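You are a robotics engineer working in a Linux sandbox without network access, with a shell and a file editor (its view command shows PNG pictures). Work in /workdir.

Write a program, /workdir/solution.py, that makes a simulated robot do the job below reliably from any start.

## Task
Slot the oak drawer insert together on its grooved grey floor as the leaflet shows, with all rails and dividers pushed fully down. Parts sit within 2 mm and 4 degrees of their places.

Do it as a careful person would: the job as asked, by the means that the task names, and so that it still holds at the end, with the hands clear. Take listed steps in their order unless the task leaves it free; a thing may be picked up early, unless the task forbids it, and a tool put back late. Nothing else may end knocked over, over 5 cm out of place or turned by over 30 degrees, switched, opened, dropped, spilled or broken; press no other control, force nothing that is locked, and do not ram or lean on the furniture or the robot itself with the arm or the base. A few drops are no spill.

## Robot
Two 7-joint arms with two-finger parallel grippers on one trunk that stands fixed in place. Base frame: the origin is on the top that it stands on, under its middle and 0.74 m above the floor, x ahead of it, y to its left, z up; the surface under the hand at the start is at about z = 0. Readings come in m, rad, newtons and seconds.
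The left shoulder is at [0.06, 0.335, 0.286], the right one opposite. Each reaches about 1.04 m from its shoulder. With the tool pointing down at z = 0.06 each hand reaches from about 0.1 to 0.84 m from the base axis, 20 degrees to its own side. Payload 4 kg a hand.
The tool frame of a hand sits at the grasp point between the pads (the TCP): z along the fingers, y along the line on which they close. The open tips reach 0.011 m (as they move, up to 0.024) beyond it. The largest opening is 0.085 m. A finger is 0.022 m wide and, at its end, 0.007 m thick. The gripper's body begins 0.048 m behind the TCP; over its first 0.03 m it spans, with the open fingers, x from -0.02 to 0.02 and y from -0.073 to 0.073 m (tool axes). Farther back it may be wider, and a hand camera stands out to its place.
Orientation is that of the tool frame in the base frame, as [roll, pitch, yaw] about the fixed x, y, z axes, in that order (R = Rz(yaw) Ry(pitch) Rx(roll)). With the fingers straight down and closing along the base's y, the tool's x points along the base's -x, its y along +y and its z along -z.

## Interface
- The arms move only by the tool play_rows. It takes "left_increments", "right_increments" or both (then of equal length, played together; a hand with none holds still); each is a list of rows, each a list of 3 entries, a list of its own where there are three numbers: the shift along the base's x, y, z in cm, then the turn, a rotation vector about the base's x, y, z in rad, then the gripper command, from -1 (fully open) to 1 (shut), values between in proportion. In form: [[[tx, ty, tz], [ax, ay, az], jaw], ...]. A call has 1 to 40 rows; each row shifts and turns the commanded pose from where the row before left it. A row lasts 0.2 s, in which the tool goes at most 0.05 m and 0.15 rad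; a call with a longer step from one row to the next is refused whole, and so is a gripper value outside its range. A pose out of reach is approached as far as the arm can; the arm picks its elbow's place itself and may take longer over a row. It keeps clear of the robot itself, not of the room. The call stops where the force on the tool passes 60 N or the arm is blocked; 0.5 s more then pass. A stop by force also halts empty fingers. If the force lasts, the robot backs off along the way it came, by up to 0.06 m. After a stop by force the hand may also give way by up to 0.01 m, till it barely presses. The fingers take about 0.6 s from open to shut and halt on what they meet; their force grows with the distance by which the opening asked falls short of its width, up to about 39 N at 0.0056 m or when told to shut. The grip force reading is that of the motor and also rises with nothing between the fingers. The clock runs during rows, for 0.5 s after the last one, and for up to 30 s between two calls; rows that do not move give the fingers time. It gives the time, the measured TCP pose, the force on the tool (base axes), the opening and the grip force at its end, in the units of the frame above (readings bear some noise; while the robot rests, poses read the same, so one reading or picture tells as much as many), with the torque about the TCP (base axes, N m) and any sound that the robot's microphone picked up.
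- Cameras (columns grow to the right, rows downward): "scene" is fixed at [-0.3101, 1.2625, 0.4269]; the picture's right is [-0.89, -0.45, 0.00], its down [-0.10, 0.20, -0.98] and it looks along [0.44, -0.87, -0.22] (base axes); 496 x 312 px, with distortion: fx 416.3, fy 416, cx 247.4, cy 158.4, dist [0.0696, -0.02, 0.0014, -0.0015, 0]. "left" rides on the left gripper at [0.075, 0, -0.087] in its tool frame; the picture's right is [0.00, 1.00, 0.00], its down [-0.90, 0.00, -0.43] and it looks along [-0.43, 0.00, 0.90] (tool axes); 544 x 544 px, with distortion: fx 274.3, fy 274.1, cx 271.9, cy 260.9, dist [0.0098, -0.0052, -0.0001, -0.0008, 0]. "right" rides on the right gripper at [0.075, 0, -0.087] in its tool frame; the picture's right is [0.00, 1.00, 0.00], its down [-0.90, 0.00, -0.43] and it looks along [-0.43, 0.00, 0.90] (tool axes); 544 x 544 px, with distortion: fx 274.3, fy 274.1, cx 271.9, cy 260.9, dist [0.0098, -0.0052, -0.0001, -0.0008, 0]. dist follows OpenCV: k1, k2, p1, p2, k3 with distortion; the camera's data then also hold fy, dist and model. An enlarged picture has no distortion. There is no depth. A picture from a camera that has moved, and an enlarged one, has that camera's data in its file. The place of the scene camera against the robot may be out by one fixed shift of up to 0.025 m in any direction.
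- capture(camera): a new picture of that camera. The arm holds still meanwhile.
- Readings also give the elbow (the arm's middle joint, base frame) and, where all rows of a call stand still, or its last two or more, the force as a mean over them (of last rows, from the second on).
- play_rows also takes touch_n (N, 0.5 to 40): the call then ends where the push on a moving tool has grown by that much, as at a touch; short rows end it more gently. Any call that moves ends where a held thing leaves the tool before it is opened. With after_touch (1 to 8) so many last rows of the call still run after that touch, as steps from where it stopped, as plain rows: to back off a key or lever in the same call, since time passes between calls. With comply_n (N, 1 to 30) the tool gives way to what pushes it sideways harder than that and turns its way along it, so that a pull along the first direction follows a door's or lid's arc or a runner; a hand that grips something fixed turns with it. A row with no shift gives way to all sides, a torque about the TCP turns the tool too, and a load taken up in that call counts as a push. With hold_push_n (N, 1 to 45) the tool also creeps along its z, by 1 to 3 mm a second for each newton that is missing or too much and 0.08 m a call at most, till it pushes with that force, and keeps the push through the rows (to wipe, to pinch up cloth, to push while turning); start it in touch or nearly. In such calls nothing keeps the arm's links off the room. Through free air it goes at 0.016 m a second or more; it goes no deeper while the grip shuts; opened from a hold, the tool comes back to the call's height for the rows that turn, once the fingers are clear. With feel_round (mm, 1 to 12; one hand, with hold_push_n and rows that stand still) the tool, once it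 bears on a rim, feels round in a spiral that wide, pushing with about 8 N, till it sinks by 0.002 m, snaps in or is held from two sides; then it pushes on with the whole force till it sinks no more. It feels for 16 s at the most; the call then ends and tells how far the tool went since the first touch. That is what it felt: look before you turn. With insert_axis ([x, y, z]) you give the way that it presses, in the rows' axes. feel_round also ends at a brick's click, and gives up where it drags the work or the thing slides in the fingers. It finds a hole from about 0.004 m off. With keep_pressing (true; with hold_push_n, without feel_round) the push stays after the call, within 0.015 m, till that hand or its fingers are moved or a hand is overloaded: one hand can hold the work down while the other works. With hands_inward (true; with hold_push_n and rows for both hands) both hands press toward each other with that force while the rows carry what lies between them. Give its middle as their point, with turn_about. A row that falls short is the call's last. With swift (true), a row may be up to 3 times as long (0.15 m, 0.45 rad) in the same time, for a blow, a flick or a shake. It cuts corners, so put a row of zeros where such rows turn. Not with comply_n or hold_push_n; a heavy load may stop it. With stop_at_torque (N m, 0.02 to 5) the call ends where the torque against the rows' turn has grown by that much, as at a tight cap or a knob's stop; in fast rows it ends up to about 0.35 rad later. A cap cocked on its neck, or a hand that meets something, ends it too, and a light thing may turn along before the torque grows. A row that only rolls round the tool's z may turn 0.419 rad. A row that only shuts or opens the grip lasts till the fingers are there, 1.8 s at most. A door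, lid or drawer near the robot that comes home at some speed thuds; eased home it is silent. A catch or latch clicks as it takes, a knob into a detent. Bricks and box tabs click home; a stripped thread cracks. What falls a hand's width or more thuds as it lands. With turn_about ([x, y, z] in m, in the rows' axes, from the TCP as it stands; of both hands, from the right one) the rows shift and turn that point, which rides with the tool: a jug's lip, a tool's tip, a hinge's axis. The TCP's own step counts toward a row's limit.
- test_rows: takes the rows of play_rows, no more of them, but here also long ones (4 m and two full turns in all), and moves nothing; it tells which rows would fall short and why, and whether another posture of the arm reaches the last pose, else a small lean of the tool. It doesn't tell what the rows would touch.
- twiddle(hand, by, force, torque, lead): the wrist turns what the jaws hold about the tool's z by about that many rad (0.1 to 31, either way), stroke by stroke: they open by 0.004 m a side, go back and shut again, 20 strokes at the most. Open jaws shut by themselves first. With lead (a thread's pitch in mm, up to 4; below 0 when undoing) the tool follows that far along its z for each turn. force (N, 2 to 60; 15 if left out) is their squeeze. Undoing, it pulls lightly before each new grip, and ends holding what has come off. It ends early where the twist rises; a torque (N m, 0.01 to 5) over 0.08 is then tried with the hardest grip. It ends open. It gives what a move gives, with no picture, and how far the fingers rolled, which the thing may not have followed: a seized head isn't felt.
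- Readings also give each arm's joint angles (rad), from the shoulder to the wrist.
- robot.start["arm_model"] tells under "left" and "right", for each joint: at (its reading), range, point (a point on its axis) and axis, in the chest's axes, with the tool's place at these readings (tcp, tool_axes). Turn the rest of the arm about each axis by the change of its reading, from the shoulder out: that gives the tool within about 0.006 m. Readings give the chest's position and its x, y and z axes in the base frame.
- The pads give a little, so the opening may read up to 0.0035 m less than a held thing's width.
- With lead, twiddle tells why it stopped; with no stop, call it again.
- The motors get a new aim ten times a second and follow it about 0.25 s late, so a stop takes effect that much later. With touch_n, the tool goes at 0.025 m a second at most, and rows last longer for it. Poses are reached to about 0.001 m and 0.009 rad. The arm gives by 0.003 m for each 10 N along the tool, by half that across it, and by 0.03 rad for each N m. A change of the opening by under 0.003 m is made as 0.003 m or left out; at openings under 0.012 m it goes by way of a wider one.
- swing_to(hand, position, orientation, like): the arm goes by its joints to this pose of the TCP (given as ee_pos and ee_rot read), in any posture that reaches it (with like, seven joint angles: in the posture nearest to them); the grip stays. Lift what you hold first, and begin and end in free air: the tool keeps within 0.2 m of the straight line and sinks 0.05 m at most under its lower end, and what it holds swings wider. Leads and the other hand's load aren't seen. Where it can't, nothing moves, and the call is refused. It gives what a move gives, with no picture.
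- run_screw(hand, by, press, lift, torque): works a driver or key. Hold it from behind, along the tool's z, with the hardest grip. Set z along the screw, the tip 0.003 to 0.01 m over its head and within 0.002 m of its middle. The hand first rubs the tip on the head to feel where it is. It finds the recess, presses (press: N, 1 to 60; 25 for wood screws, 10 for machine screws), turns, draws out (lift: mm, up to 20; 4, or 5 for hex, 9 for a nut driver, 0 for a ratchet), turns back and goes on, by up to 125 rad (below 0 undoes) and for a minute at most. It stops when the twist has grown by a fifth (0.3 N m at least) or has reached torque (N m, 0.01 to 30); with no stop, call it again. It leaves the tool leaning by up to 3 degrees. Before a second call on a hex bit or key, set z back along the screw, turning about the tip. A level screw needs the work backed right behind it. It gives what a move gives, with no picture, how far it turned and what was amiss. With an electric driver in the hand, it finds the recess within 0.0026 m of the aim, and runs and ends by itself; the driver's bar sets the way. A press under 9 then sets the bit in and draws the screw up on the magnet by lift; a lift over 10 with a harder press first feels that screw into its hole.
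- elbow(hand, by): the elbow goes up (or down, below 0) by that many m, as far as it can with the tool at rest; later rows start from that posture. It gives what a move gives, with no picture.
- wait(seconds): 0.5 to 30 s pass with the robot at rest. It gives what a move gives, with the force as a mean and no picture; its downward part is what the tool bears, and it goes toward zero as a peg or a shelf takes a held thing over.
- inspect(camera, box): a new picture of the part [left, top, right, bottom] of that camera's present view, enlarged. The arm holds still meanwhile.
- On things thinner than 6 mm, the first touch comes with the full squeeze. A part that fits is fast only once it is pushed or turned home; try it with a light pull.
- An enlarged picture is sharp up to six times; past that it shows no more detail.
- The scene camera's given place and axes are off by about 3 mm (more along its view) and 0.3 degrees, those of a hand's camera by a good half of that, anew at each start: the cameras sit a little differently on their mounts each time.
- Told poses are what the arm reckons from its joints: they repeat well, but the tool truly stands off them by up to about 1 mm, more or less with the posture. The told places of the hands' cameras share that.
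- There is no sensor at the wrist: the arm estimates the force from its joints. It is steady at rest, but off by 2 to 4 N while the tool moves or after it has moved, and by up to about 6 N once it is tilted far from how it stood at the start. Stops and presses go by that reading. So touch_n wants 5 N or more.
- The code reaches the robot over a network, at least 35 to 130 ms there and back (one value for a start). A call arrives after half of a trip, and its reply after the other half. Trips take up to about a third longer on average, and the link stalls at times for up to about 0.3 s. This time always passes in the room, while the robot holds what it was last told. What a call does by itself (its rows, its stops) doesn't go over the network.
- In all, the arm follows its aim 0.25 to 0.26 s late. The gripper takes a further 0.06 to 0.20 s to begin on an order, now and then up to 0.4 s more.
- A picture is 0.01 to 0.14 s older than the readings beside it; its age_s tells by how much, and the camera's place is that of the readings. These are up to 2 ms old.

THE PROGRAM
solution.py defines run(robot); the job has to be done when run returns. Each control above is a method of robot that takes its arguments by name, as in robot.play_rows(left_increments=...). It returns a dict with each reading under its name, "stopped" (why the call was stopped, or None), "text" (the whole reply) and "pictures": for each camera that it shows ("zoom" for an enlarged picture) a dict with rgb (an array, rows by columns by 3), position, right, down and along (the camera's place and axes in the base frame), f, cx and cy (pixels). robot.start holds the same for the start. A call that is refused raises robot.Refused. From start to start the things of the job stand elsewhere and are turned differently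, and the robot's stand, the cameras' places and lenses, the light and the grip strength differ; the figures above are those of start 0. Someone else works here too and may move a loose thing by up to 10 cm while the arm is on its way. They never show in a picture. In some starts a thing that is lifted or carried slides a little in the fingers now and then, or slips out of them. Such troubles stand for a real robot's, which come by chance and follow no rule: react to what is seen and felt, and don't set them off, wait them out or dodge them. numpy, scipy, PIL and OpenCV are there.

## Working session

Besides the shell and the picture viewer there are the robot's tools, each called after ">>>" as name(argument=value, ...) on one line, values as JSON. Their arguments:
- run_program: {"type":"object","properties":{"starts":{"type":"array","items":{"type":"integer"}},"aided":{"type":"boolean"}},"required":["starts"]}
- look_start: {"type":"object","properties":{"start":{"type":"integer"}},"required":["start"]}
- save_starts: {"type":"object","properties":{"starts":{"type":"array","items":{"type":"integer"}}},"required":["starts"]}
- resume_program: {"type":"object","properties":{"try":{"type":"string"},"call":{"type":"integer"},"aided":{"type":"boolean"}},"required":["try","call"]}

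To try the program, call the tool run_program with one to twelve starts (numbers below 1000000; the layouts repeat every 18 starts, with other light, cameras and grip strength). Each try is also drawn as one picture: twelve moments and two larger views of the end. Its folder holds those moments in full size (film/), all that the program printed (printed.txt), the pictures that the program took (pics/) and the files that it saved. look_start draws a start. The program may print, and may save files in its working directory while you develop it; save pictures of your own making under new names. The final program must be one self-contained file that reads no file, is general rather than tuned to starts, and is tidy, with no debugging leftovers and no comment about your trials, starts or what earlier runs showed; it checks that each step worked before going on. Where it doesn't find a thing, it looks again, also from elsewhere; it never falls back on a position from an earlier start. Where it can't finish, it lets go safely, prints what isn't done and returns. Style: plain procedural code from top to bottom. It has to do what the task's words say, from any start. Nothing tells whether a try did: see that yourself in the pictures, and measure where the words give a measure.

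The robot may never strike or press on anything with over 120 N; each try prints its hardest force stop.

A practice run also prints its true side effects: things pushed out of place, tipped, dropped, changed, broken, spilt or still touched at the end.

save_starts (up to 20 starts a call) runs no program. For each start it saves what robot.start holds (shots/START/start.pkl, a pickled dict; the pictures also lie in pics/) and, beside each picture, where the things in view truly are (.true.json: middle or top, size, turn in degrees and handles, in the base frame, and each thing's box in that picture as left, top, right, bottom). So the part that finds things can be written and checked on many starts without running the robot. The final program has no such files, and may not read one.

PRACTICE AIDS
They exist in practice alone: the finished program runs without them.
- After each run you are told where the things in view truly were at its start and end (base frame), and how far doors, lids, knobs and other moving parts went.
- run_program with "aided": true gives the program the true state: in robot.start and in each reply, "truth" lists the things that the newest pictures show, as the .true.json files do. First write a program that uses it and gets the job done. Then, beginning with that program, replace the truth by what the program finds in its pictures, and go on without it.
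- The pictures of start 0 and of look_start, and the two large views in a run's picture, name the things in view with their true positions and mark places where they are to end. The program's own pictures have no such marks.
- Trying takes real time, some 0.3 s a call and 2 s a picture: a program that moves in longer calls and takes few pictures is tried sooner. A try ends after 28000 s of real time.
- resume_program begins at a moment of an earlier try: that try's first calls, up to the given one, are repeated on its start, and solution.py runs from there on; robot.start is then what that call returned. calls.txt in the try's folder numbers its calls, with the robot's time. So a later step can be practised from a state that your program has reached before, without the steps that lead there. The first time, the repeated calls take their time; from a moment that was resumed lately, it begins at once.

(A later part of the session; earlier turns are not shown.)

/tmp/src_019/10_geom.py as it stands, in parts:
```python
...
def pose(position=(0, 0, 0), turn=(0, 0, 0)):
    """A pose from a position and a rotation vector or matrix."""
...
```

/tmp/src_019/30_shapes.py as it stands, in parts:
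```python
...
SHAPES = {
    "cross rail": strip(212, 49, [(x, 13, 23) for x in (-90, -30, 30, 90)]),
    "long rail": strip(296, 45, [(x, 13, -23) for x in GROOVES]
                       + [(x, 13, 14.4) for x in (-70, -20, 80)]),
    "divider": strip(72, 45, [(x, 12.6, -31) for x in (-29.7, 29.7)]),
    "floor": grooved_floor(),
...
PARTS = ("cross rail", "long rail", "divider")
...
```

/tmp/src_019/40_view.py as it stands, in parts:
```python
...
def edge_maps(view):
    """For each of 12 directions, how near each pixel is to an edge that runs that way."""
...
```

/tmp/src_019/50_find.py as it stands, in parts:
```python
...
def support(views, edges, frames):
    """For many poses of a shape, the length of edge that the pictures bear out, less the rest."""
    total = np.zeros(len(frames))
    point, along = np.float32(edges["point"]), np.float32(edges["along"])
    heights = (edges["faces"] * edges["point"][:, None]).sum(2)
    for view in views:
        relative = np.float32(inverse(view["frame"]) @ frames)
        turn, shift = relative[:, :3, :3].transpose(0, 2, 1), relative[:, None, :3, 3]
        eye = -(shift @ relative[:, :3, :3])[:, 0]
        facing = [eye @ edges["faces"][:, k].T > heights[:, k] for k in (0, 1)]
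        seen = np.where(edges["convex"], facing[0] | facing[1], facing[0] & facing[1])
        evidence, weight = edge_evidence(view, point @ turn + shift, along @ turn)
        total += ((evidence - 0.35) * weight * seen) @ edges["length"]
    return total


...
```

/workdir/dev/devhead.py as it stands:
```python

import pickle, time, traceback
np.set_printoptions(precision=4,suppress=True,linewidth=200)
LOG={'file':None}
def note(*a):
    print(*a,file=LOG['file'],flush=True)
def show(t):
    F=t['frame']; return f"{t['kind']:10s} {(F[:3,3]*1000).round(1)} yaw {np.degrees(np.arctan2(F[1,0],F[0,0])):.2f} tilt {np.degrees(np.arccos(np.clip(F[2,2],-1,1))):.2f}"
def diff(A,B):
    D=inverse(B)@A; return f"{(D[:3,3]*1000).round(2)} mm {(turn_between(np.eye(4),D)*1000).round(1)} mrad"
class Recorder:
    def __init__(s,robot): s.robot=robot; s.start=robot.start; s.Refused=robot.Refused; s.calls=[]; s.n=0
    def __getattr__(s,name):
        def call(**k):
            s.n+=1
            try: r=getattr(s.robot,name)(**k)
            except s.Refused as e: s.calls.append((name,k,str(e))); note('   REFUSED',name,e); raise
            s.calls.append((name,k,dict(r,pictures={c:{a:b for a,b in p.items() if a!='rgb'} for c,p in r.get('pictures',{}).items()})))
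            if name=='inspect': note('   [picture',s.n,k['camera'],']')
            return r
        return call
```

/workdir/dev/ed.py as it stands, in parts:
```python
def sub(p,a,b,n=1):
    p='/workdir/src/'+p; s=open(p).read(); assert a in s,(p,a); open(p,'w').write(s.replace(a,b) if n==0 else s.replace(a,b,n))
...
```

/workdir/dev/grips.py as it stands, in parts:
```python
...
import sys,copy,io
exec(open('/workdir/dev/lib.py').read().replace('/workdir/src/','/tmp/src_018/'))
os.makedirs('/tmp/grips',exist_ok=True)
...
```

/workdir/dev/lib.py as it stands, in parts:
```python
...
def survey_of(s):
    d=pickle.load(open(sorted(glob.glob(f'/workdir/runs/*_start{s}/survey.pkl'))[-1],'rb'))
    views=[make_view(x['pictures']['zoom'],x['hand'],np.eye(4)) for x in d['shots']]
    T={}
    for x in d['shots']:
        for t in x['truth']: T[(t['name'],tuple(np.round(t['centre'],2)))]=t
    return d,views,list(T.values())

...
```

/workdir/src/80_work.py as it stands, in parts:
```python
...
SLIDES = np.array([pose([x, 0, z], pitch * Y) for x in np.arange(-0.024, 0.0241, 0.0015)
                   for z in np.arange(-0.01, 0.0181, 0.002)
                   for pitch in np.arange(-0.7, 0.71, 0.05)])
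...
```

```bash
cd /workdir && sed -n 1,520p solution.py
```

```text
"""Slots the oak drawer insert together on its grooved floor, in the leaflet's order.

Lengths are in metres. A pose is a 4 x 4 matrix in the base frame. A part's own
frame has x along its length, y through its thickness and z toward its top edge.
"""
import functools
import itertools

import cv2
import numpy as np
from scipy.spatial.transform import Rotation

HANDS = ("left", "right")
OTHER = {"left": "right", "right": "left"}
SIDE = {"left": 1, "right": -1}
X, Y, Z = np.eye(3)


# ---------------------------------------------------------------- poses

def pose(position=(0, 0, 0), turn=(0, 0, 0)):
    """A pose from a position and a rotation vector or matrix."""
    turn = np.asarray(turn, float)
    out = np.eye(4)
    out[:3, :3] = turn if turn.ndim == 2 else cv2.Rodrigues(turn)[0]
    out[:3, 3] = position
    return out


def inverse(frame):
    return pose(-frame[:3, :3].T @ frame[:3, 3], frame[:3, :3].T)


def carry(frame, points):
    return points @ frame[:3, :3].T + frame[:3, 3]


def raised(frame, height):
    return pose(Z * height) @ frame


def backed(tool, distance):
    return tool @ pose(-Z * distance)


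def levelled(frame, height):
    return pose([*frame[:2, 3], height], np.arctan2(frame[1, 0], frame[0, 0]) * Z)


def unit(vectors):
    return vectors / np.maximum(np.linalg.norm(vectors, axis=-1, keepdims=True), 1e-12)


def turn_between(start, end):
    return Rotation.from_matrix(end[:3, :3] @ start[:3, :3].T).as_rotvec()


def apart(first, second):
    """Distance and angle between two poses."""
    return (np.linalg.norm(first[:3, 3] - second[:3, 3]),
            np.linalg.norm(turn_between(first, second)))


def near(first, second, distance, angle):
    return np.less(apart(first, second), [distance, angle]).all()


def wrapped(angle):
    return (angle + np.pi) % (2 * np.pi) - np.pi


# ---------------------------------------------------------------- arm kinematics

def chain(arm, joints):
    """Tool poses, joint points and joint axes for rows of joint angles."""
    count = len(joints)
    turn = np.tile(np.eye(3), (count, 1, 1))
    shift = np.zeros((count, 3))
    points, axes = [], []
    for k in range(7):
        points.append(turn @ arm["point"][k] + shift)
        axes.append(turn @ arm["axis"][k])
        step = Rotation.from_rotvec(np.outer(joints[:, k] - arm["at"][k], arm["axis"][k]))
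        turn = turn @ step.as_matrix()
        shift = points[-1] - turn @ arm["point"][k]
    tools = np.tile(np.eye(4), (count, 1, 1))
    tools[:, :3, :3] = turn @ arm["tool"][:3, :3]
    tools[:, :3, 3] = turn @ arm["tool"][:3, 3] + shift
    return tools, np.stack(points, 1), np.stack(axes, 1)


def read_arm(start, hand):
    """The arm's model in the base frame, restated with all joints at zero."""
    told = start["arm_model"][hand]
    chest = pose(start["chest position"], np.array(start["chest axes"]).T)
    arm = {"at": np.array(told["at"]), "point": carry(chest, np.array(told["point"])),
           "axis": unit(np.array(told["axis"])) @ chest[:3, :3].T,
           "tool": chest @ pose(told["tcp"], Rotation.from_matrix(
               np.array(told["tool_axes"]).T).as_matrix())}
    tools, points, axes = chain(arm, np.zeros((1, 7)))
    return {"at": np.zeros(7), "point": points[0], "axis": axes[0], "tool": tools[0],
            "range": np.array(told["range"])}


def settle_joints(arm, tools, joints, weights, rounds=8):
    """Moves joint angles until they give the tool poses; also tells which did."""
    for _ in range(rounds):
        now, points, axes = chain(arm, joints)
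        twist = Rotation.from_matrix(tools[:, :3, :3] @ now[:, :3, :3].transpose(0, 2, 1))
        miss = np.hstack([tools[:, :3, 3] - now[:, :3, 3], 0.3 * twist.as_rotvec()])
        rates = np.concatenate([np.cross(axes, now[:, None, :3, 3] - points), 0.3 * axes], 2)
        rates = rates * weights[:, None]
        gram = rates.transpose(0, 2, 1) @ rates + 1e-5 * np.eye(6)
        step = (rates @ np.linalg.solve(gram, miss[..., None]))[..., 0] * weights
        joints = joints + np.clip(step, -0.3, 0.3)
    return joints, np.linalg.norm(miss, axis=1) < 0.001


def joint_room(arm, joints):
    """How far the joints stay from their stops and from a stretched elbow or wrist, in rad."""
    room = np.minimum(joints - arm["range"][:, 0], arm["range"][:, 1] - joints)
    return np.minimum(room.min(1), np.minimum(joints[:, 3] - 0.35, joints[:, 5] - 0.15))


def postures(arm, tools):
    """Elbow-up joint angles for tool poses, with their room (below 0: out of reach)."""
    tools = np.asarray(tools)
    point, axis = arm["point"], arm["axis"]
    upper, fore = point[3, 2] - point[1, 2], point[5, 2] - point[3, 2]
    wrist = tools[:, :3, 3] - tools[:, :3, 2] * (arm["tool"][2, 3] - point[5, 2]) - point[1]
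    span = np.clip(np.linalg.norm(wrist, axis=1), 0.15, upper + fore - 0.002)
    joints = np.zeros((len(tools), 7))
    joints[:, 0] = np.arctan2(wrist[:, 1], wrist[:, 0]) * np.sign(axis[0, 2])
    joints[:, 1] = (np.arctan2(np.hypot(wrist[:, 0], wrist[:, 1]), wrist[:, 2])
                    - np.arccos((upper ** 2 + span ** 2 - fore ** 2) / (2 * upper * span)))
    joints[:, 3] = np.arccos((span ** 2 - upper ** 2 - fore ** 2) / (2 * upper * fore))
    home = arm["tool"][:3, :3]
    rest = home @ chain(arm, joints)[0][:, :3, :3].transpose(0, 2, 1) @ tools[:, :3, :3] @ home.T
    joints[:, 4] = np.arctan2(rest[:, 1, 2], rest[:, 0, 2]) * np.sign(axis[4, 2])
    joints[:, 5] = np.arccos(np.clip(rest[:, 2, 2], -1, 1))
    joints[:, 6] = np.arctan2(rest[:, 2, 1], -rest[:, 2, 0]) * np.sign(axis[6, 2])
    joints, met = settle_joints(arm, tools, joints, np.array([1, 1, 0, 1, 1, 1, 1.0]))
    joints = wrapped(joints)
    return joints, np.where(met, joint_room(arm, joints), -1.0)


# ---------------------------------------------------------------- shapes

def inside(boxes, points):
    points = points[..., None, :]
    return ((points > boxes[:, 0]) & (points < boxes[:, 1])).all(-1).any(-1)


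def box_distance(boxes, points):
    """Distance from each point to the nearest box, below 0 within one."""
    beyond = np.maximum(boxes[:, 0] - points[..., None, :], points[..., None, :] - boxes[:, 1])
    outer = np.sqrt((np.maximum(beyond, 0) ** 2).sum(-1))
    return (outer + np.minimum(beyond.max(-1), 0)).min(-1)


def edges_of(boxes, step):
    """Short pieces of all edges of a solid, each with the normals of its two faces."""
    ticks = [np.unique(boxes[..., axis].round(6)) for axis in range(3)]
    signs = np.array([[1, 1], [1, -1], [-1, 1], [-1, -1]])
    found = {key: [] for key in ("point", "along", "faces", "convex", "length")}
    for axis in range(3):
        order = np.roll([0, 1, 2], -axis)
        along, across = np.eye(3)[axis], np.eye(3)[order[1:]]
        cuts = np.unique(np.concatenate(
            [np.linspace(low, high, max(1, round((high - low) / step)) + 1)
             for low, high in zip(ticks[axis], ticks[axis][1:])]))
        piece, first, second = (grid.ravel() for grid in np.meshgrid(
            np.arange(len(cuts) - 1), ticks[order[1]], ticks[order[2]]))
        points = (np.outer((cuts[piece] + cuts[piece + 1]) / 2, along)
                  + np.c_[first, second] @ across)
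        solid = inside(boxes, points[:, None] + 1e-5 * signs @ across)
        keep = solid.sum(1) % 2 == 1
        found["point"].append(points[keep])
        found["along"].append(np.tile(along, (keep.sum(), 1)))
        found["faces"].append(-(solid[keep] @ signs)[..., None] * across)
        found["convex"].append(solid[keep].sum(1) == 1)
        found["length"].append(np.diff(cuts)[piece[keep]])
    return {key: np.concatenate(values) for key, values in found.items()}


def shape_of(spans, step=6):
    """A solid from boxes given as (x from, x to, y from, y to, z from, z to) in mm."""
    boxes = np.array(spans, float).reshape(-1, 3, 2).transpose(0, 2, 1) / 1000
    bounds = np.array([boxes[:, 0].min(0), boxes[:, 1].max(0)])
    return {"boxes": boxes, "bounds": bounds, "half": (bounds[1] - bounds[0]) / 2,
            "fine": edges_of(boxes, step / 1000), "coarse": edges_of(boxes, 2.5 * step / 1000)}


def strip(length, height, notches):
    """A 12 mm strip with notches (middle, width, depth); a depth below 0 cuts from beneath."""
    spans, done, top = [], -length / 2, height / 2
    for middle, width, depth in sorted(notches):
        spans.append((done, middle - width / 2, -6, 6, -top, top))
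        done = middle + width / 2
        spans.append((done - width, done, -6, 6, -top - min(depth, 0), top - max(depth, 0)))
    spans.append((done, length / 2, -6, 6, -top, top))
    return shape_of([span for span in spans if span[1] - span[0] > 0.01])


def grooved_floor():
    walls = [-150] + [x + side * 6.6 for x in GROOVES for side in (-1, 1)] + [150]
    lands = [(low, high, -106.7, 106.7, 2, 6) for low, high in zip(walls[::2], walls[1::2])]
    return shape_of([(-150, 150, -112, 112, -6, 2), (-150, 150, -112, -106.7, 2, 6),
                     (-150, 150, 106.7, 112, 2, 6)] + lands, 8)


def rack(slots):
    lugs = [(x - 12, x + 12, y + side - 3, y + side + 3, 9, 17)
            for x, y in slots for side in (-10, 10)]
    return shape_of([(-160, 160, -105, 105, 0, 9)] + lugs, 10)


GROOVES = (-125, 35, 125)
SHAPES = {
    "cross rail": strip(212, 49, [(x, 13, 23) for x in (-90, -30, 30, 90)]),
    "long rail": strip(296, 45, [(x, 13, -23) for x in GROOVES]
                       + [(x, 13, 14.4) for x in (-70, -20, 80)]),
    "divider": strip(72, 45, [(x, 12.6, -31) for x in (-29.7, 29.7)]),
    "floor": grooved_floor(),
    "long rack": rack(itertools.product((-100, 100), (-75, -25, 25, 75))),
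    "cross rack": rack([(-116, -75)] + list(itertools.product((-116, -15, 105), (-25, 25, 75)))),
    "leaflet": shape_of([(-210, 210, 0, 3, 0, 297)], 10),
    "stand": shape_of([(-225, 225, 3, 200, -100, 300)], 40),
    "wall": shape_of([(-500, 500, 190, 300, 0, 440)], 100),
    "trunk": shape_of([(-60, 50, -50, 50, 0, 300), (10, 110, 285, 385, 0, 330),
                       (10, 110, -385, -285, 0, 330)], 40),
}
PARTS = ("cross rail", "long rail", "divider")
LEAFLET_LEAN = 0.49

MOUNT_GIVE = np.array([0.0015] * 3 + [0.003] * 3)
VIEW_GIVE = np.array([0.0005] * 3 + [0.002] * 3)
FREE = np.array([0.01] * 3 + [0.2] * 3)
LEVEL = np.array([0.01, 0.01, 0.0001, 0.0003, 0.0003, 0.1])
STANDING = np.array([0.01, 0.004, 0.002, 0.01, 0.02, 0.02])


def thing_of(kind, frame):
    give = FREE if kind in PARTS else STANDING if kind == "leaflet" else LEVEL
    return {"kind": kind, "shape": SHAPES[kind], "frame": frame, "give": give}


def without(things, *others):
    return [thing for thing in things if all(thing is not other for other in others)]


def of_kind(things, *kinds):
    return [thing for thing in things if thing["kind"] in kinds]


def gap_to(thing, points):
    return box_distance(thing["shape"]["boxes"], carry(inverse(thing["frame"]), points))


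def outline(thing):
    return carry(thing["frame"], thing["shape"]["fine"]["point"])


def overlap(first, second, share=0.04):
    """Whether more than a share of either thing claims the same room as the other."""
    for one, other in ((first, second), (second, first)):
        edges = one["shape"]["fine"]
        core = carry(one["frame"], edges["point"] - 0.003 * edges["faces"].sum(1))
        if np.mean(gap_to(other, core) < -0.001) > share:
            return True
    return False


def pins(upper, lower):
    """Whether one part keeps another from being lifted."""
    lifted = dict(lower, frame=raised(lower["frame"], 0.015))
    return upper is not lower and overlap(upper, lifted, 0)


def clearance(first, second):
    """The least distance between two things, below 0 where they cut into each other."""
    least = 0.05
    for one, other in ((first, second), (second, first)):
        edges = one["shape"]["fine"]
        points = carry(inverse(other["frame"]) @ one["frame"], edges["point"][edges["convex"]])
        points = points[box_distance(other["shape"]["bounds"][None], points) < least]
        if len(points):
            least = min(least, box_distance(other["shape"]["boxes"], points).min())
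    return least


def tip_of(gap):
    """How far the fingertips reach beyond the grasp point at this opening."""
    return np.sqrt(0.057 ** 2 - (gap / 2 - 0.0047) ** 2) - 0.033


@functools.cache
def hand_shape(gap_mm):
    inner, tip = gap_mm / 2, 1000 * tip_of(gap_mm / 1000)
    finger = [(-11, 11, inner, inner + thick, tip - top, tip - bottom)
              for thick, bottom, top in ((7.5, 0, 6), (13, 6, 14), (18, 14, 24), (24, 24, 35))]
    finger += [(-18, 18, inner, inner + 33, -47, tip - 35),
               (-18, 18, min(inner - 1, 12), inner, -47, tip - 44)]
    mirrored = [(a, b, -d, -c, e, f) for a, b, c, d, e, f in finger]
    wide = 64 + inner / 4.5
    return shape_of(finger + mirrored + [
        (-20, 20, -wide, wide, -90, -47), (-45, 45, -45, 45, -350, -90),
        (-57, -45, -18, 18, -120, -82), (45, 98, -45, 45, -180, -113),
        (62, 98, -22, 22, -113, -80)], 14)


def hand_at(tool, gap):
    return {"kind": "hand", "shape": hand_shape(round(gap * 1000)), "frame": tool}


# ---------------------------------------------------------------- pictures

def make_view(picture, hand, mount):
    """A picture with its camera's pose, corrected by what is known of the mount."""
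    axes = Rotation.from_matrix(np.array([picture[k] for k in ("right", "down", "along")]).T)
    image = cv2.GaussianBlur(np.float32(picture["rgb"]), (0, 0), 0.8)
    slope = np.linalg.norm(image[:, 1:] - image[:, :-1], axis=2) / (image[:, 1:].mean(2) + 60)
    return {"frame": pose(picture["position"], axes.as_matrix()) @ mount, "hand": hand,
            "f": picture["f"], "centre": np.array([picture["cx"], picture["cy"]]) - 0.5,
            "image": image, "grain": max(np.median(slope), 0.003), "blocks": []}


def pixels(view, local):
    return local[..., :2] / np.maximum(local[..., 2:], 0.02) * view["f"] + view["centre"]


def in_picture(view, spots, border=3):
    return ((spots > border) & (spots < len(view["image"]) - 1 - border)).all(-1)


def heading(local, along):
    """Direction in the picture of edges given in camera axes, as long as they appear."""
    return along[..., :2] - local[..., :2] * along[..., 2:] / np.maximum(local[..., 2:], 0.02)


def rays(view, spots):
    local = np.concatenate([(spots - view["centre"]) / view["f"], np.ones_like(spots[..., :1])], -1)
    return local @ view["frame"][:3, :3].T


def on_level(view, spots, height):
    ray, eye = rays(view, spots), view["frame"][:3, 3]
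    return eye + ray * ((height - eye[2]) / np.minimum(ray[..., 2], -0.05))[..., None]


def first_hit(boxes, eye, points):
    """The share of the way from the eye to each point at which it enters a box, or else 1."""
    way = points - eye
    cuts = (boxes - eye) / np.where(np.abs(way) < 1e-9, 1e-9, way)[:, None, None]
    enter, leave = cuts.min(2).max(2), cuts.max(2).min(2)
    return np.where((enter < leave) & (leave > 0), enter, 1).min(1, initial=1)


def free_sight(view, points, things):
    """The share of the way to each point that neither the things nor the robot's hands cut off."""
    out = np.ones(len(points))
    for thing in things + view["blocks"]:
        back, shape = inverse(thing["frame"]), thing["shape"]
        eye, local = carry(back, view["frame"][:3, 3]), carry(back, points)
        cut = np.flatnonzero(first_hit(shape["bounds"][None], eye, local) < out)
        out[cut] = np.minimum(out[cut], first_hit(shape["boxes"], eye, local[cut]))
    return out


def seen_edges(view, thing, others):
    """Indices of the thing's edge pieces that this view shows."""
    edges = thing["shape"]["fine"]
    points = carry(thing["frame"], edges["point"] + 0.0001 * edges["faces"].sum(1))
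    local = carry(inverse(view["frame"]), points)
    index = np.flatnonzero(in_picture(view, pixels(view, local), 6) & (local[:, 2] > 0.03))
    return index[free_sight(view, points[index], [thing] + without(others, thing)) == 1]


def edge_maps(view):
    """For each of 12 directions, how near each pixel is to an edge that runs that way."""
    if "maps" in view:
        return view["maps"]
    image = view["image"]
    light = cv2.blur(image.mean(2), (5, 5)) + 60
    u, v = np.meshgrid(np.arange(-7, 8.0), np.arange(-7, 8.0))
    angles = np.arange(12) * np.pi / 12
    power = []
    for angle in angles:
        along, across = u * np.cos(angle) + v * np.sin(angle), v * np.cos(angle) - u * np.sin(angle)
        kernel = across * np.exp(-along ** 2 / 14 - across ** 2 / 1.3)
        slope = cv2.filter2D(image, -1, kernel / (kernel * across).sum())
        power.append(np.sqrt(cv2.transform(slope * slope, np.ones((1, 3)))) / light)
    power = np.array(power)
    way, best = power.argmax(0), power.max(0)
    u, v = np.meshgrid(*[np.arange(len(image), dtype=np.float32)] * 2)
    du, dv = np.float32(-np.sin(angles))[way], np.float32(np.cos(angles))[way]
    crest = np.all([best >= cv2.remap(best, u + s * du, v + s * dv, cv2.INTER_LINEAR)
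                    for s in (-1, 1)], 0)
    ridge = crest * best ** 2 / (best ** 2 + (2.5 * view["grain"]) ** 2)
    maps = []
    for k in range(12):
        layer = np.uint8(255 * ridge * np.array([1, 0.8] + [0] * 9 + [0.8])[(way - k) % 12])
        spread = layer
        for size, share in ((3, 0.9), (5, 0.55), (7, 0.2)):
            disc = cv2.getStructuringElement(cv2.MORPH_ELLIPSE, (size, size))
            spread = np.maximum(spread, np.uint8(cv2.dilate(layer, disc) * share))
        maps.append(spread)
    view["maps"] = np.array(maps)
    return view["maps"]


def edge_evidence(view, local, along):
    """How well edge pieces (camera axes) lie on edges of the picture, and how much each counts."""
    spots, way = pixels(view, local), heading(local, along)
    layer = np.rint(np.arctan2(way[..., 1], way[..., 0]) * (12 / np.pi)).astype(np.int32) % 12
    weight = in_picture(view, spots) * np.minimum(np.hypot(way[..., 0], way[..., 1]), 1)
    spots = np.clip(spots + 0.5, 0, len(view["image"]) - 1).astype(np.int32)
    return edge_maps(view)[layer, spots[..., 1], spots[..., 0]] / np.float32(255), weight


def edge_offsets(view, spots, way, reach):
    """Distance across each edge piece to the likeliest edge in the picture, and its clearness."""
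    steps = np.arange(-np.ceil(2 * reach) - 2, np.ceil(2 * reach) + 3)
    across = way[:, ::-1] * [-1, 1]
    grid = (spots[:, None, None] + steps[:, None] * across[:, None, None]
            + np.array([-2.4, -1.2, 0, 1.2, 2.4])[:, None, None] * way[:, None, None])
    grid = np.float32(grid.reshape(len(spots), -1, 2))
    colours = cv2.remap(view["image"], grid, None, cv2.INTER_LINEAR,
                        borderMode=cv2.BORDER_REPLICATE)
    colours = colours.reshape(len(spots), 5, -1, 3).mean(1)
    slope = np.linalg.norm(colours[:, 2:] - colours[:, :-2], axis=2) / 2
    before, here, after = slope[:, :-2], slope[:, 1:-1], slope[:, 2:]
    crest = (here > before) & (here >= after)
    bend = np.maximum(2 * (2 * here - before - after), 1e-6)
    place = steps[2:-2] + (after - before) / bend * crest
    contrast = crest * here / (colours[:, 2:-2].mean(2) + 60) / (2.5 * view["grain"])
    clear = contrast ** 2 / (contrast ** 2 + 1)
    pick = (clear * contrast ** 0.3 * np.exp(-0.5 * (place / reach) ** 2)).argmax(1)
    rows = np.arange(len(spots))
    return place[rows, pick], clear[rows, pick], across


# ---------------------------------------------------------------- fitting shapes to pictures

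def nudge(step):
    return pose(step[:3], step[3:])


def measure_edges(view, thing, index, reach):
    """Offsets (px) of the picture's edges from the thing's, with their rates of change."""
    edges = thing["shape"]["fine"]
    relative = inverse(view["frame"]) @ thing["frame"]
    local = carry(relative, edges["point"][index])
    way = heading(local, edges["along"][index] @ relative[:3, :3].T)
    offset, clear, across = edge_offsets(view, pixels(view, local), unit(way), reach)
    pull = np.c_[across, -(across * local[:, :2]).sum(1) / local[:, 2]] * view["f"] / local[:, 2:]
    own = pull @ relative[:3, :3]
    return {"offset": offset, "clear": clear,
            "length": edges["length"][index] * np.minimum(np.linalg.norm(way, axis=1), 1),
            "thing": np.c_[own, np.cross(edges["point"][index], own)],
            "view": -np.c_[pull, np.cross(local, pull)]}


def fit(views, things, others=(), reaches=(4, 3, 2, 1.5, 1, 1), slack=None, mounts=None):
    """Moves the things until their edges lie on those in the pictures.

    A thing's "give" (m and rad, own axes) tells how far it may be from where it stands. With
    slack the cameras' poses may give as well, and with mounts the hands' mounts are learnt."""
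    scene = list(things) + without(others, *things)
    gives = [thing["give"] for thing in things]
    gives += [np.full(6, 1e-7) if slack is None else slack] * len(views)
    gives += [np.full(6, 1e-7) if mounts is None else MOUNT_GIVE] * len(HANDS)
    stiffness = 1 / np.concatenate(gives) ** 2
    moved = np.zeros(len(stiffness))
    for turn, reach in enumerate(reaches):
        if turn % 3 == 0:
            shown = [[seen_edges(view, thing, scene) for thing in things] for view in views]
        terms = []
        for (v, view), (t, thing) in itertools.product(enumerate(views), enumerate(things)):
            if len(shown[v][t]):
                found = measure_edges(view, thing, shown[v][t], reach)
                blocks = [t, len(things) + v, len(things) + len(views) + HANDS.index(view["hand"])]
                columns = (6 * np.array(blocks)[:, None] + np.arange(6)).ravel()
                terms.append((found, columns, np.c_[found["thing"], found["view"], found["view"]]))
        step = np.zeros(len(stiffness))
        for _ in range(3):
            normal, right = np.diag(stiffness), -stiffness * moved
            for found, columns, rates in terms:
                miss = (found["offset"] - rates @ step[columns]) / (0.7 * reach)
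                weight = (found["clear"] * found["length"] / 0.006 / reach ** 2
                          / (1 + miss ** 2) ** 2)
                normal[np.ix_(columns, columns)] += rates.T @ (rates * weight[:, None])
                right[columns] += rates.T @ (weight * found["offset"])
            step = np.linalg.solve(normal, right)
        moved += step
        steps = step.reshape(-1, 6)
        for thing, change in zip(things, steps):
            thing["frame"] = thing["frame"] @ nudge(change)
        for view, change in zip(views, steps[len(things):]):
            view["frame"] = view["frame"] @ nudge(change + steps[HANDS.index(view["hand"]) - 2])
    if mounts is not None:
        for hand, change in zip(HANDS, moved.reshape(-1, 6)[-2:]):
            mounts[hand] = mounts[hand] @ nudge(change)


def borne_out(found):
    return found["clear"] * np.exp(-0.5 * (found["offset"] / 1.2) ** 2)


def match(views, thing, others=()):
    """The share of the thing's visible edges that the pictures bear out, and their length.

    The share is low if either the lengthwise edges or the other ones are not borne out."""
    good, total = np.zeros(2), np.full(2, 1e-6)
    for view in views:
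        index = seen_edges(view, thing, others)
        if len(index):
            found = measure_edges(view, thing, index, 1.2)
            group = np.int32(thing["shape"]["fine"]["along"][index, 0])
            good += np.bincount(group, found["length"] * borne_out(found), 2)
```

>>> run_program(starts=[66,67,68,69,70,71,72,73,74,75,76,77])

```text
start 66: the simulator could not run this start; take another

start 67: the simulator could not run this start; take another

start 68: the simulator could not run this start; take another

start 69: the simulator could not run this start; take another

start 70: the simulator could not run this start; take another

start 71: the simulator could not run this start; take another

start 72: the simulator could not run this start; take another

start 73: the simulator could not run this start; take another

start 74: the simulator could not run this start; take another

start 75: the simulator could not run this start; take another

start 76: the simulator could not run this start; take another

start 77: the simulator could not run this start; take another
```

```bash
cd /workdir && ls -lt runs | head -20 && python3 -c "
import ast,sys
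src=open('solution.py').read(); ast.parse(src); print('parses', len(src.splitlines()))
ns={}; exec(compile(src,'solution.py','exec'),ns); print('imports ok', 'run' in ns)" && df -h /workdir /tmp | cat && free -g && uptime
```

```text
total 372
drwxr-xr-x 4 agent agent 4096 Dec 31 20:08 021_start72
drwxr-xr-x 4 agent agent 4096 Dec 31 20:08 021_start68
drwxr-xr-x 4 agent agent 4096 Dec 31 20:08 021_start71
drwxr-xr-x 4 agent agent 4096 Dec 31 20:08 021_start67
drwxr-xr-x 4 agent agent 4096 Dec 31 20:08 021_start77
drwxr-xr-x 4 agent agent 4096 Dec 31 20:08 021_start69
drwxr-xr-x 4 agent agent 4096 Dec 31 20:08 021_start75
drwxr-xr-x 4 agent agent 4096 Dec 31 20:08 021_start74
drwxr-xr-x 4 agent agent 4096 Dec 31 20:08 021_start76
drwxr-xr-x 4 agent agent 4096 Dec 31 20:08 021_start66
drwxr-xr-x 4 agent agent 4096 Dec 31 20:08 021_start70
drwxr-xr-x 4 agent agent 4096 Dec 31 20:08 021_start73
drwxr-xr-x 4 agent agent 4096 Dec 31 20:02 020_start58
drwxr-xr-x 4 agent agent 4096 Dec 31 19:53 019_start55
drwxr-xr-x 4 agent agent 4096 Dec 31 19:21 018_start59
drwxr-xr-x 4 agent agent 4096 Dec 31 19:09 018_start64
drwxr-xr-x 4 agent agent 4096 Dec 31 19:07 018_start54
drwxr-xr-x 4 agent agent 4096 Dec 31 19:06 018_start62
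drwxr-xr-x 4 agent agent 4096 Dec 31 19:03 018_start57
parses 1818
imports ok True
Filesystem      Size  Used Avail Use% Mounted on
/dev/vda        252G   12G   71G  14% /
/dev/vda        252G   12G   71G  14% /
               total        used        free      shared  buff/cache   available
Mem:               3           0           3           0           0           3
Swap:              0           0           0
 20:21:51 up 18:39,  0 users,  load average: 0.12, 1.81, 2.14
```

```bash
cd /workdir && for d in runs/021_start66 runs/021_start72; do ls -la $d; ls $d/* | head -8; ls $d/pics | wc -l; tail -3 $d/calls.txt 2>/dev/null; cat $d/printed.txt 2>/dev/null; done; for d in runs/021_*; do echo $d $(ls $d/pics | wc -l) $(ls -t $d/pics | head -1) $(stat -c %y $d/pics | cut -c12-19); done; ps aux --sort=-%mem | head -8 | cut -c1-200; ls -la /tmp/bash_jobs.$UID | tail -3
```

```text
total 120
drwxr-xr-x  4 agent agent  4096 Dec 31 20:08 .
drwxr-xr-x 95 agent agent  4096 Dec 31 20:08 ..
drwxr-xr-x  2 agent agent 20480 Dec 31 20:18 .link
drwxr-xr-x  2 agent agent  4096 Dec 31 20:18 pics
-rw-r--r--  1 agent agent    50 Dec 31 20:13 printed.txt
-rw-r--r--  1 agent agent 85861 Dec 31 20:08 solution.py
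runs/021_start66/printed.txt
runs/021_start66/solution.py

runs/021_start66/pics:
000_left.json
000_left.png
000_right.json
000_right.png
158
Trouble: a cross rail slipped out of the fingers.
total 116
drwxr-xr-x  4 agent agent  4096 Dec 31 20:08 .
drwxr-xr-x 95 agent agent  4096 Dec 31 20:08 ..
drwxr-xr-x  2 agent agent 20480 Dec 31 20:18 .link
drwxr-xr-x  2 agent agent  4096 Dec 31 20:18 pics
-rw-r--r--  1 agent agent     0 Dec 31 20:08 printed.txt
-rw-r--r--  1 agent agent 85861 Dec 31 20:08 solution.py
runs/021_start72/printed.txt
runs/021_start72/solution.py

runs/021_start72/pics:
000_left.json
000_left.png
000_right.json
000_right.png
142
runs/021_start66 158 000_left.json 20:18:47
runs/021_start67 146 000_left.json 20:19:00
runs/021_start68 132 000_left.json 20:18:57
runs/021_start69 146 000_left.json 20:18:59
runs/021_start70 168 000_left.json 20:18:59
runs/021_start71 138 000_left.json 20:18:59
runs/021_start72 142 000_left.json 20:18:31
runs/021_start73 154 000_left.json 20:18:49
runs/021_start74 106 000_left.json 20:16:19
runs/021_start75 150 000_left.json 20:18:49
runs/021_start76 152 000_left.json 20:19:00
runs/021_start77 142 000_left.json 20:18:55
USER       PID %CPU %MEM    VSZ   RSS TTY      STAT START   TIME COMMAND
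root         1  0.3  0.3  66344 13996 ?        S<Ll 01:42   3:59 /process_api --firecracker-init --addr 0.0.0.0:2024 --max-ws-buffer-size 32768 --block-local-connections --log-vsock-port 5002 --contro
agent      449  0.0  0.1   6372  5188 ?        Ss   01:42   0:00 bash /dev/fd/3
agent    10136  0.0  0.1   7112  4188 ?        R    20:22   0:00 ps aux --sort=-%mem
agent    10011  0.0  0.0   6372  3452 ?        S    20:22   0:00 bash /dev/fd/3
agent    10138  0.0  0.0   7696  3380 ?        S    20:22   0:00 cut -c1-200
agent    10137  0.0  0.0   7696  3232 ?        S    20:22   0:00 head -8
drwxrwxrwt 14 root  root  4096 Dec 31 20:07 ..
drwx------  2 agent agent 4096 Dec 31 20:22 97c5579f2c16
drwx------  2 agent agent 4096 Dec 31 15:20 dfc569bdbf0d
```

```bash
cd /workdir && cat dev/lib.py | head -80; ls runs/018_start54 | head
```

```text
import glob,pickle,os,time
_T=[open(f).read() for f in sorted(glob.glob('/workdir/src/*.py'))]; _src=_T[0]+open('/workdir/dev/devhead.py').read()+''.join(_T[1:])
exec(compile(_src,'/tmp/all.py','exec')); open('/tmp/all.py','w').write(_src)
np.set_printoptions(precision=3,suppress=True,linewidth=170)
NAMES={'grooved insert floor':'floor','cross rail':'cross rail','long rail':'long rail','short dark divider':'divider','long rail board':'long rack','cross rail board':'cross rack'}
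def draw(view,things,scale=1,others=None):
    im=np.clip(view['image']*(150/np.percentile(view['image'],90)*1.3),0,255).astype(np.uint8)
    im=np.ascontiguousarray(cv2.resize(im,None,fx=scale,fy=scale,interpolation=cv2.INTER_CUBIC))
    for t in things:
        e=t['shape']['fine']; i=seen_edges(view,t,things if others is None else others)
        if not len(i): continue
        rel=inverse(view['frame'])@t['frame']; h=e['along'][i]*e['length'][i,None]*0.25
        a=(pixels(view,carry(rel,e['point'][i]-h))+.5)*scale-.5; b=(pixels(view,carry(rel,e['point'][i]+h))+.5)*scale-.5
        m=measure_edges(view,t,i,1.2); g=m['clear']*np.exp(-.5*(m['offset']/1.2)**2)
        for p,q,k in zip(a,b,g): cv2.line(im,tuple(np.int32(p*16).tolist()),tuple(np.int32(q*16).tolist()),(0,255,0) if k>.4 else (255,0,60),1,cv2.LINE_AA,4)
    return im
def sheet(ims,cols,path,size=None):
    ims=[cv2.resize(i,(size,size),interpolation=cv2.INTER_AREA) if size else i for i in ims]
    while len(ims)%cols: ims.append(ims[0]*0)
    cv2.imwrite(path,np.vstack([np.hstack(ims[i:i+cols]) for i in range(0,len(ims),cols)])[...,::-1])
def survey_of(s):
    d=pickle.load(open(sorted(glob.glob(f'/workdir/runs/*_start{s}/survey.pkl'))[-1],'rb'))
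    views=[make_view(x['pictures']['zoom'],x['hand'],np.eye(4)) for x in d['shots']]
    T={}
    for x in d['shots']:
        for t in x['truth']: T[(t['name'],tuple(np.round(t['centre'],2)))]=t
    return d,views,list(T.values())

class Done(Exception): pass
class Replay:
    class Refused(Exception): pass
    def __init__(s,folder,upto=10**9):
        d=pickle.load(open(folder+'/calls.pkl','rb')); s.start=d['start']; s.calls=d['calls']; s.n=0; s.folder=folder; s.pics=sorted(glob.glob(folder+'/pics/*_zoom.png'),key=lambda p:int(p.split('/')[-1].split('_')[0])); s.upto=upto
    def __getattr__(s,name):
        def call(**k):
            if s.n>=min(len(s.calls),s.upto): raise Done()
            n,k0,r=s.calls[s.n]; s.n+=1
            if n!=name: raise Done(f'diverged at {s.n}: {n} vs {name}')
            if isinstance(r,str): raise s.Refused(r)
            for c,p in r.get('pictures',{}).items(): p['rgb']=cv2.imread(s.pics.pop(0))[...,::-1]
            if name=='inspect': note('   [picture',s.n,k['camera'],']')
            return r
        return call
calls.pkl
calls.txt
film
film.png
log.txt
pics
printed.txt
solution.py
```

```bash
cd /workdir && cat > /tmp/mem.py <<'EOF'
import sys,resource,tracemalloc
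exec(open('/workdir/dev/lib.py').read())
d,views,T=survey_of(0)
edge_maps(views[0])
for k in PARTS:
    tracemalloc.start(); t=time.time()
    fr=views[0]['frame']@pose([0,0,.15])@SLIDES
    support([views[0]],SHAPES[k]['fine'],fr)
    print(k,len(fr),len(SHAPES[k]['fine']['point']),'peak MB',tracemalloc.get_traced_memory()[1]/1e6,round(time.time()-t,2)); tracemalloc.stop()
EOF
python3 /tmp/mem.py; grep -n "support(" src/*.py
```

```text
cross rail 14355 280 peak MB 368.82481 0.74
long rail 14355 348 peak MB 457.654192 0.59
divider 14355 92 peak MB 123.229872 0.15
src/50_find.py:35:def support(views, edges, frames):
src/50_find.py:88:        ranked.append((support(views, piece, line_frame(ends)[None])[0], length, line_frame(ends)))
src/50_find.py:99:        scores = support(facing_views(views, frame[None, :3, 3]), shape["coarse"], frames)
src/50_find.py:161:    scores = support(views, edges, frame @ frames) + 0.5 * square
src/50_find.py:203:            scores = support(views, SHAPES[kind]["coarse"], frames)
src/80_work.py:54:        likely = frames[np.argsort(-support([view], part["shape"]["fine"], frames))[:6]]
```

```bash
cd /workdir && python3 - <<'EOF'
import sys
sys.path.insert(0,'dev')
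from ed import sub
sub('50_find.py','''less the rest."""
    total = np.zeros(len(frames))
''','''less the rest."""
    if len(frames) > 1000:
        return np.concatenate([support(views, edges, half) for half in np.array_split(frames, 2)])
    total = np.zeros(len(frames))
''')
EOF
python3 /tmp/mem.py && python3 dev/build.py final && grep -nE '^.{101,}$' solution.py; rm -rf /tmp/src_019; cp -r src /tmp/src_022
```

```text
cross rail 14355 280 peak MB 24.895641 0.37
long rail 14355 348 peak MB 30.446829 0.43
divider 14355 92 peak MB 9.540077 0.13
1820 lines
```

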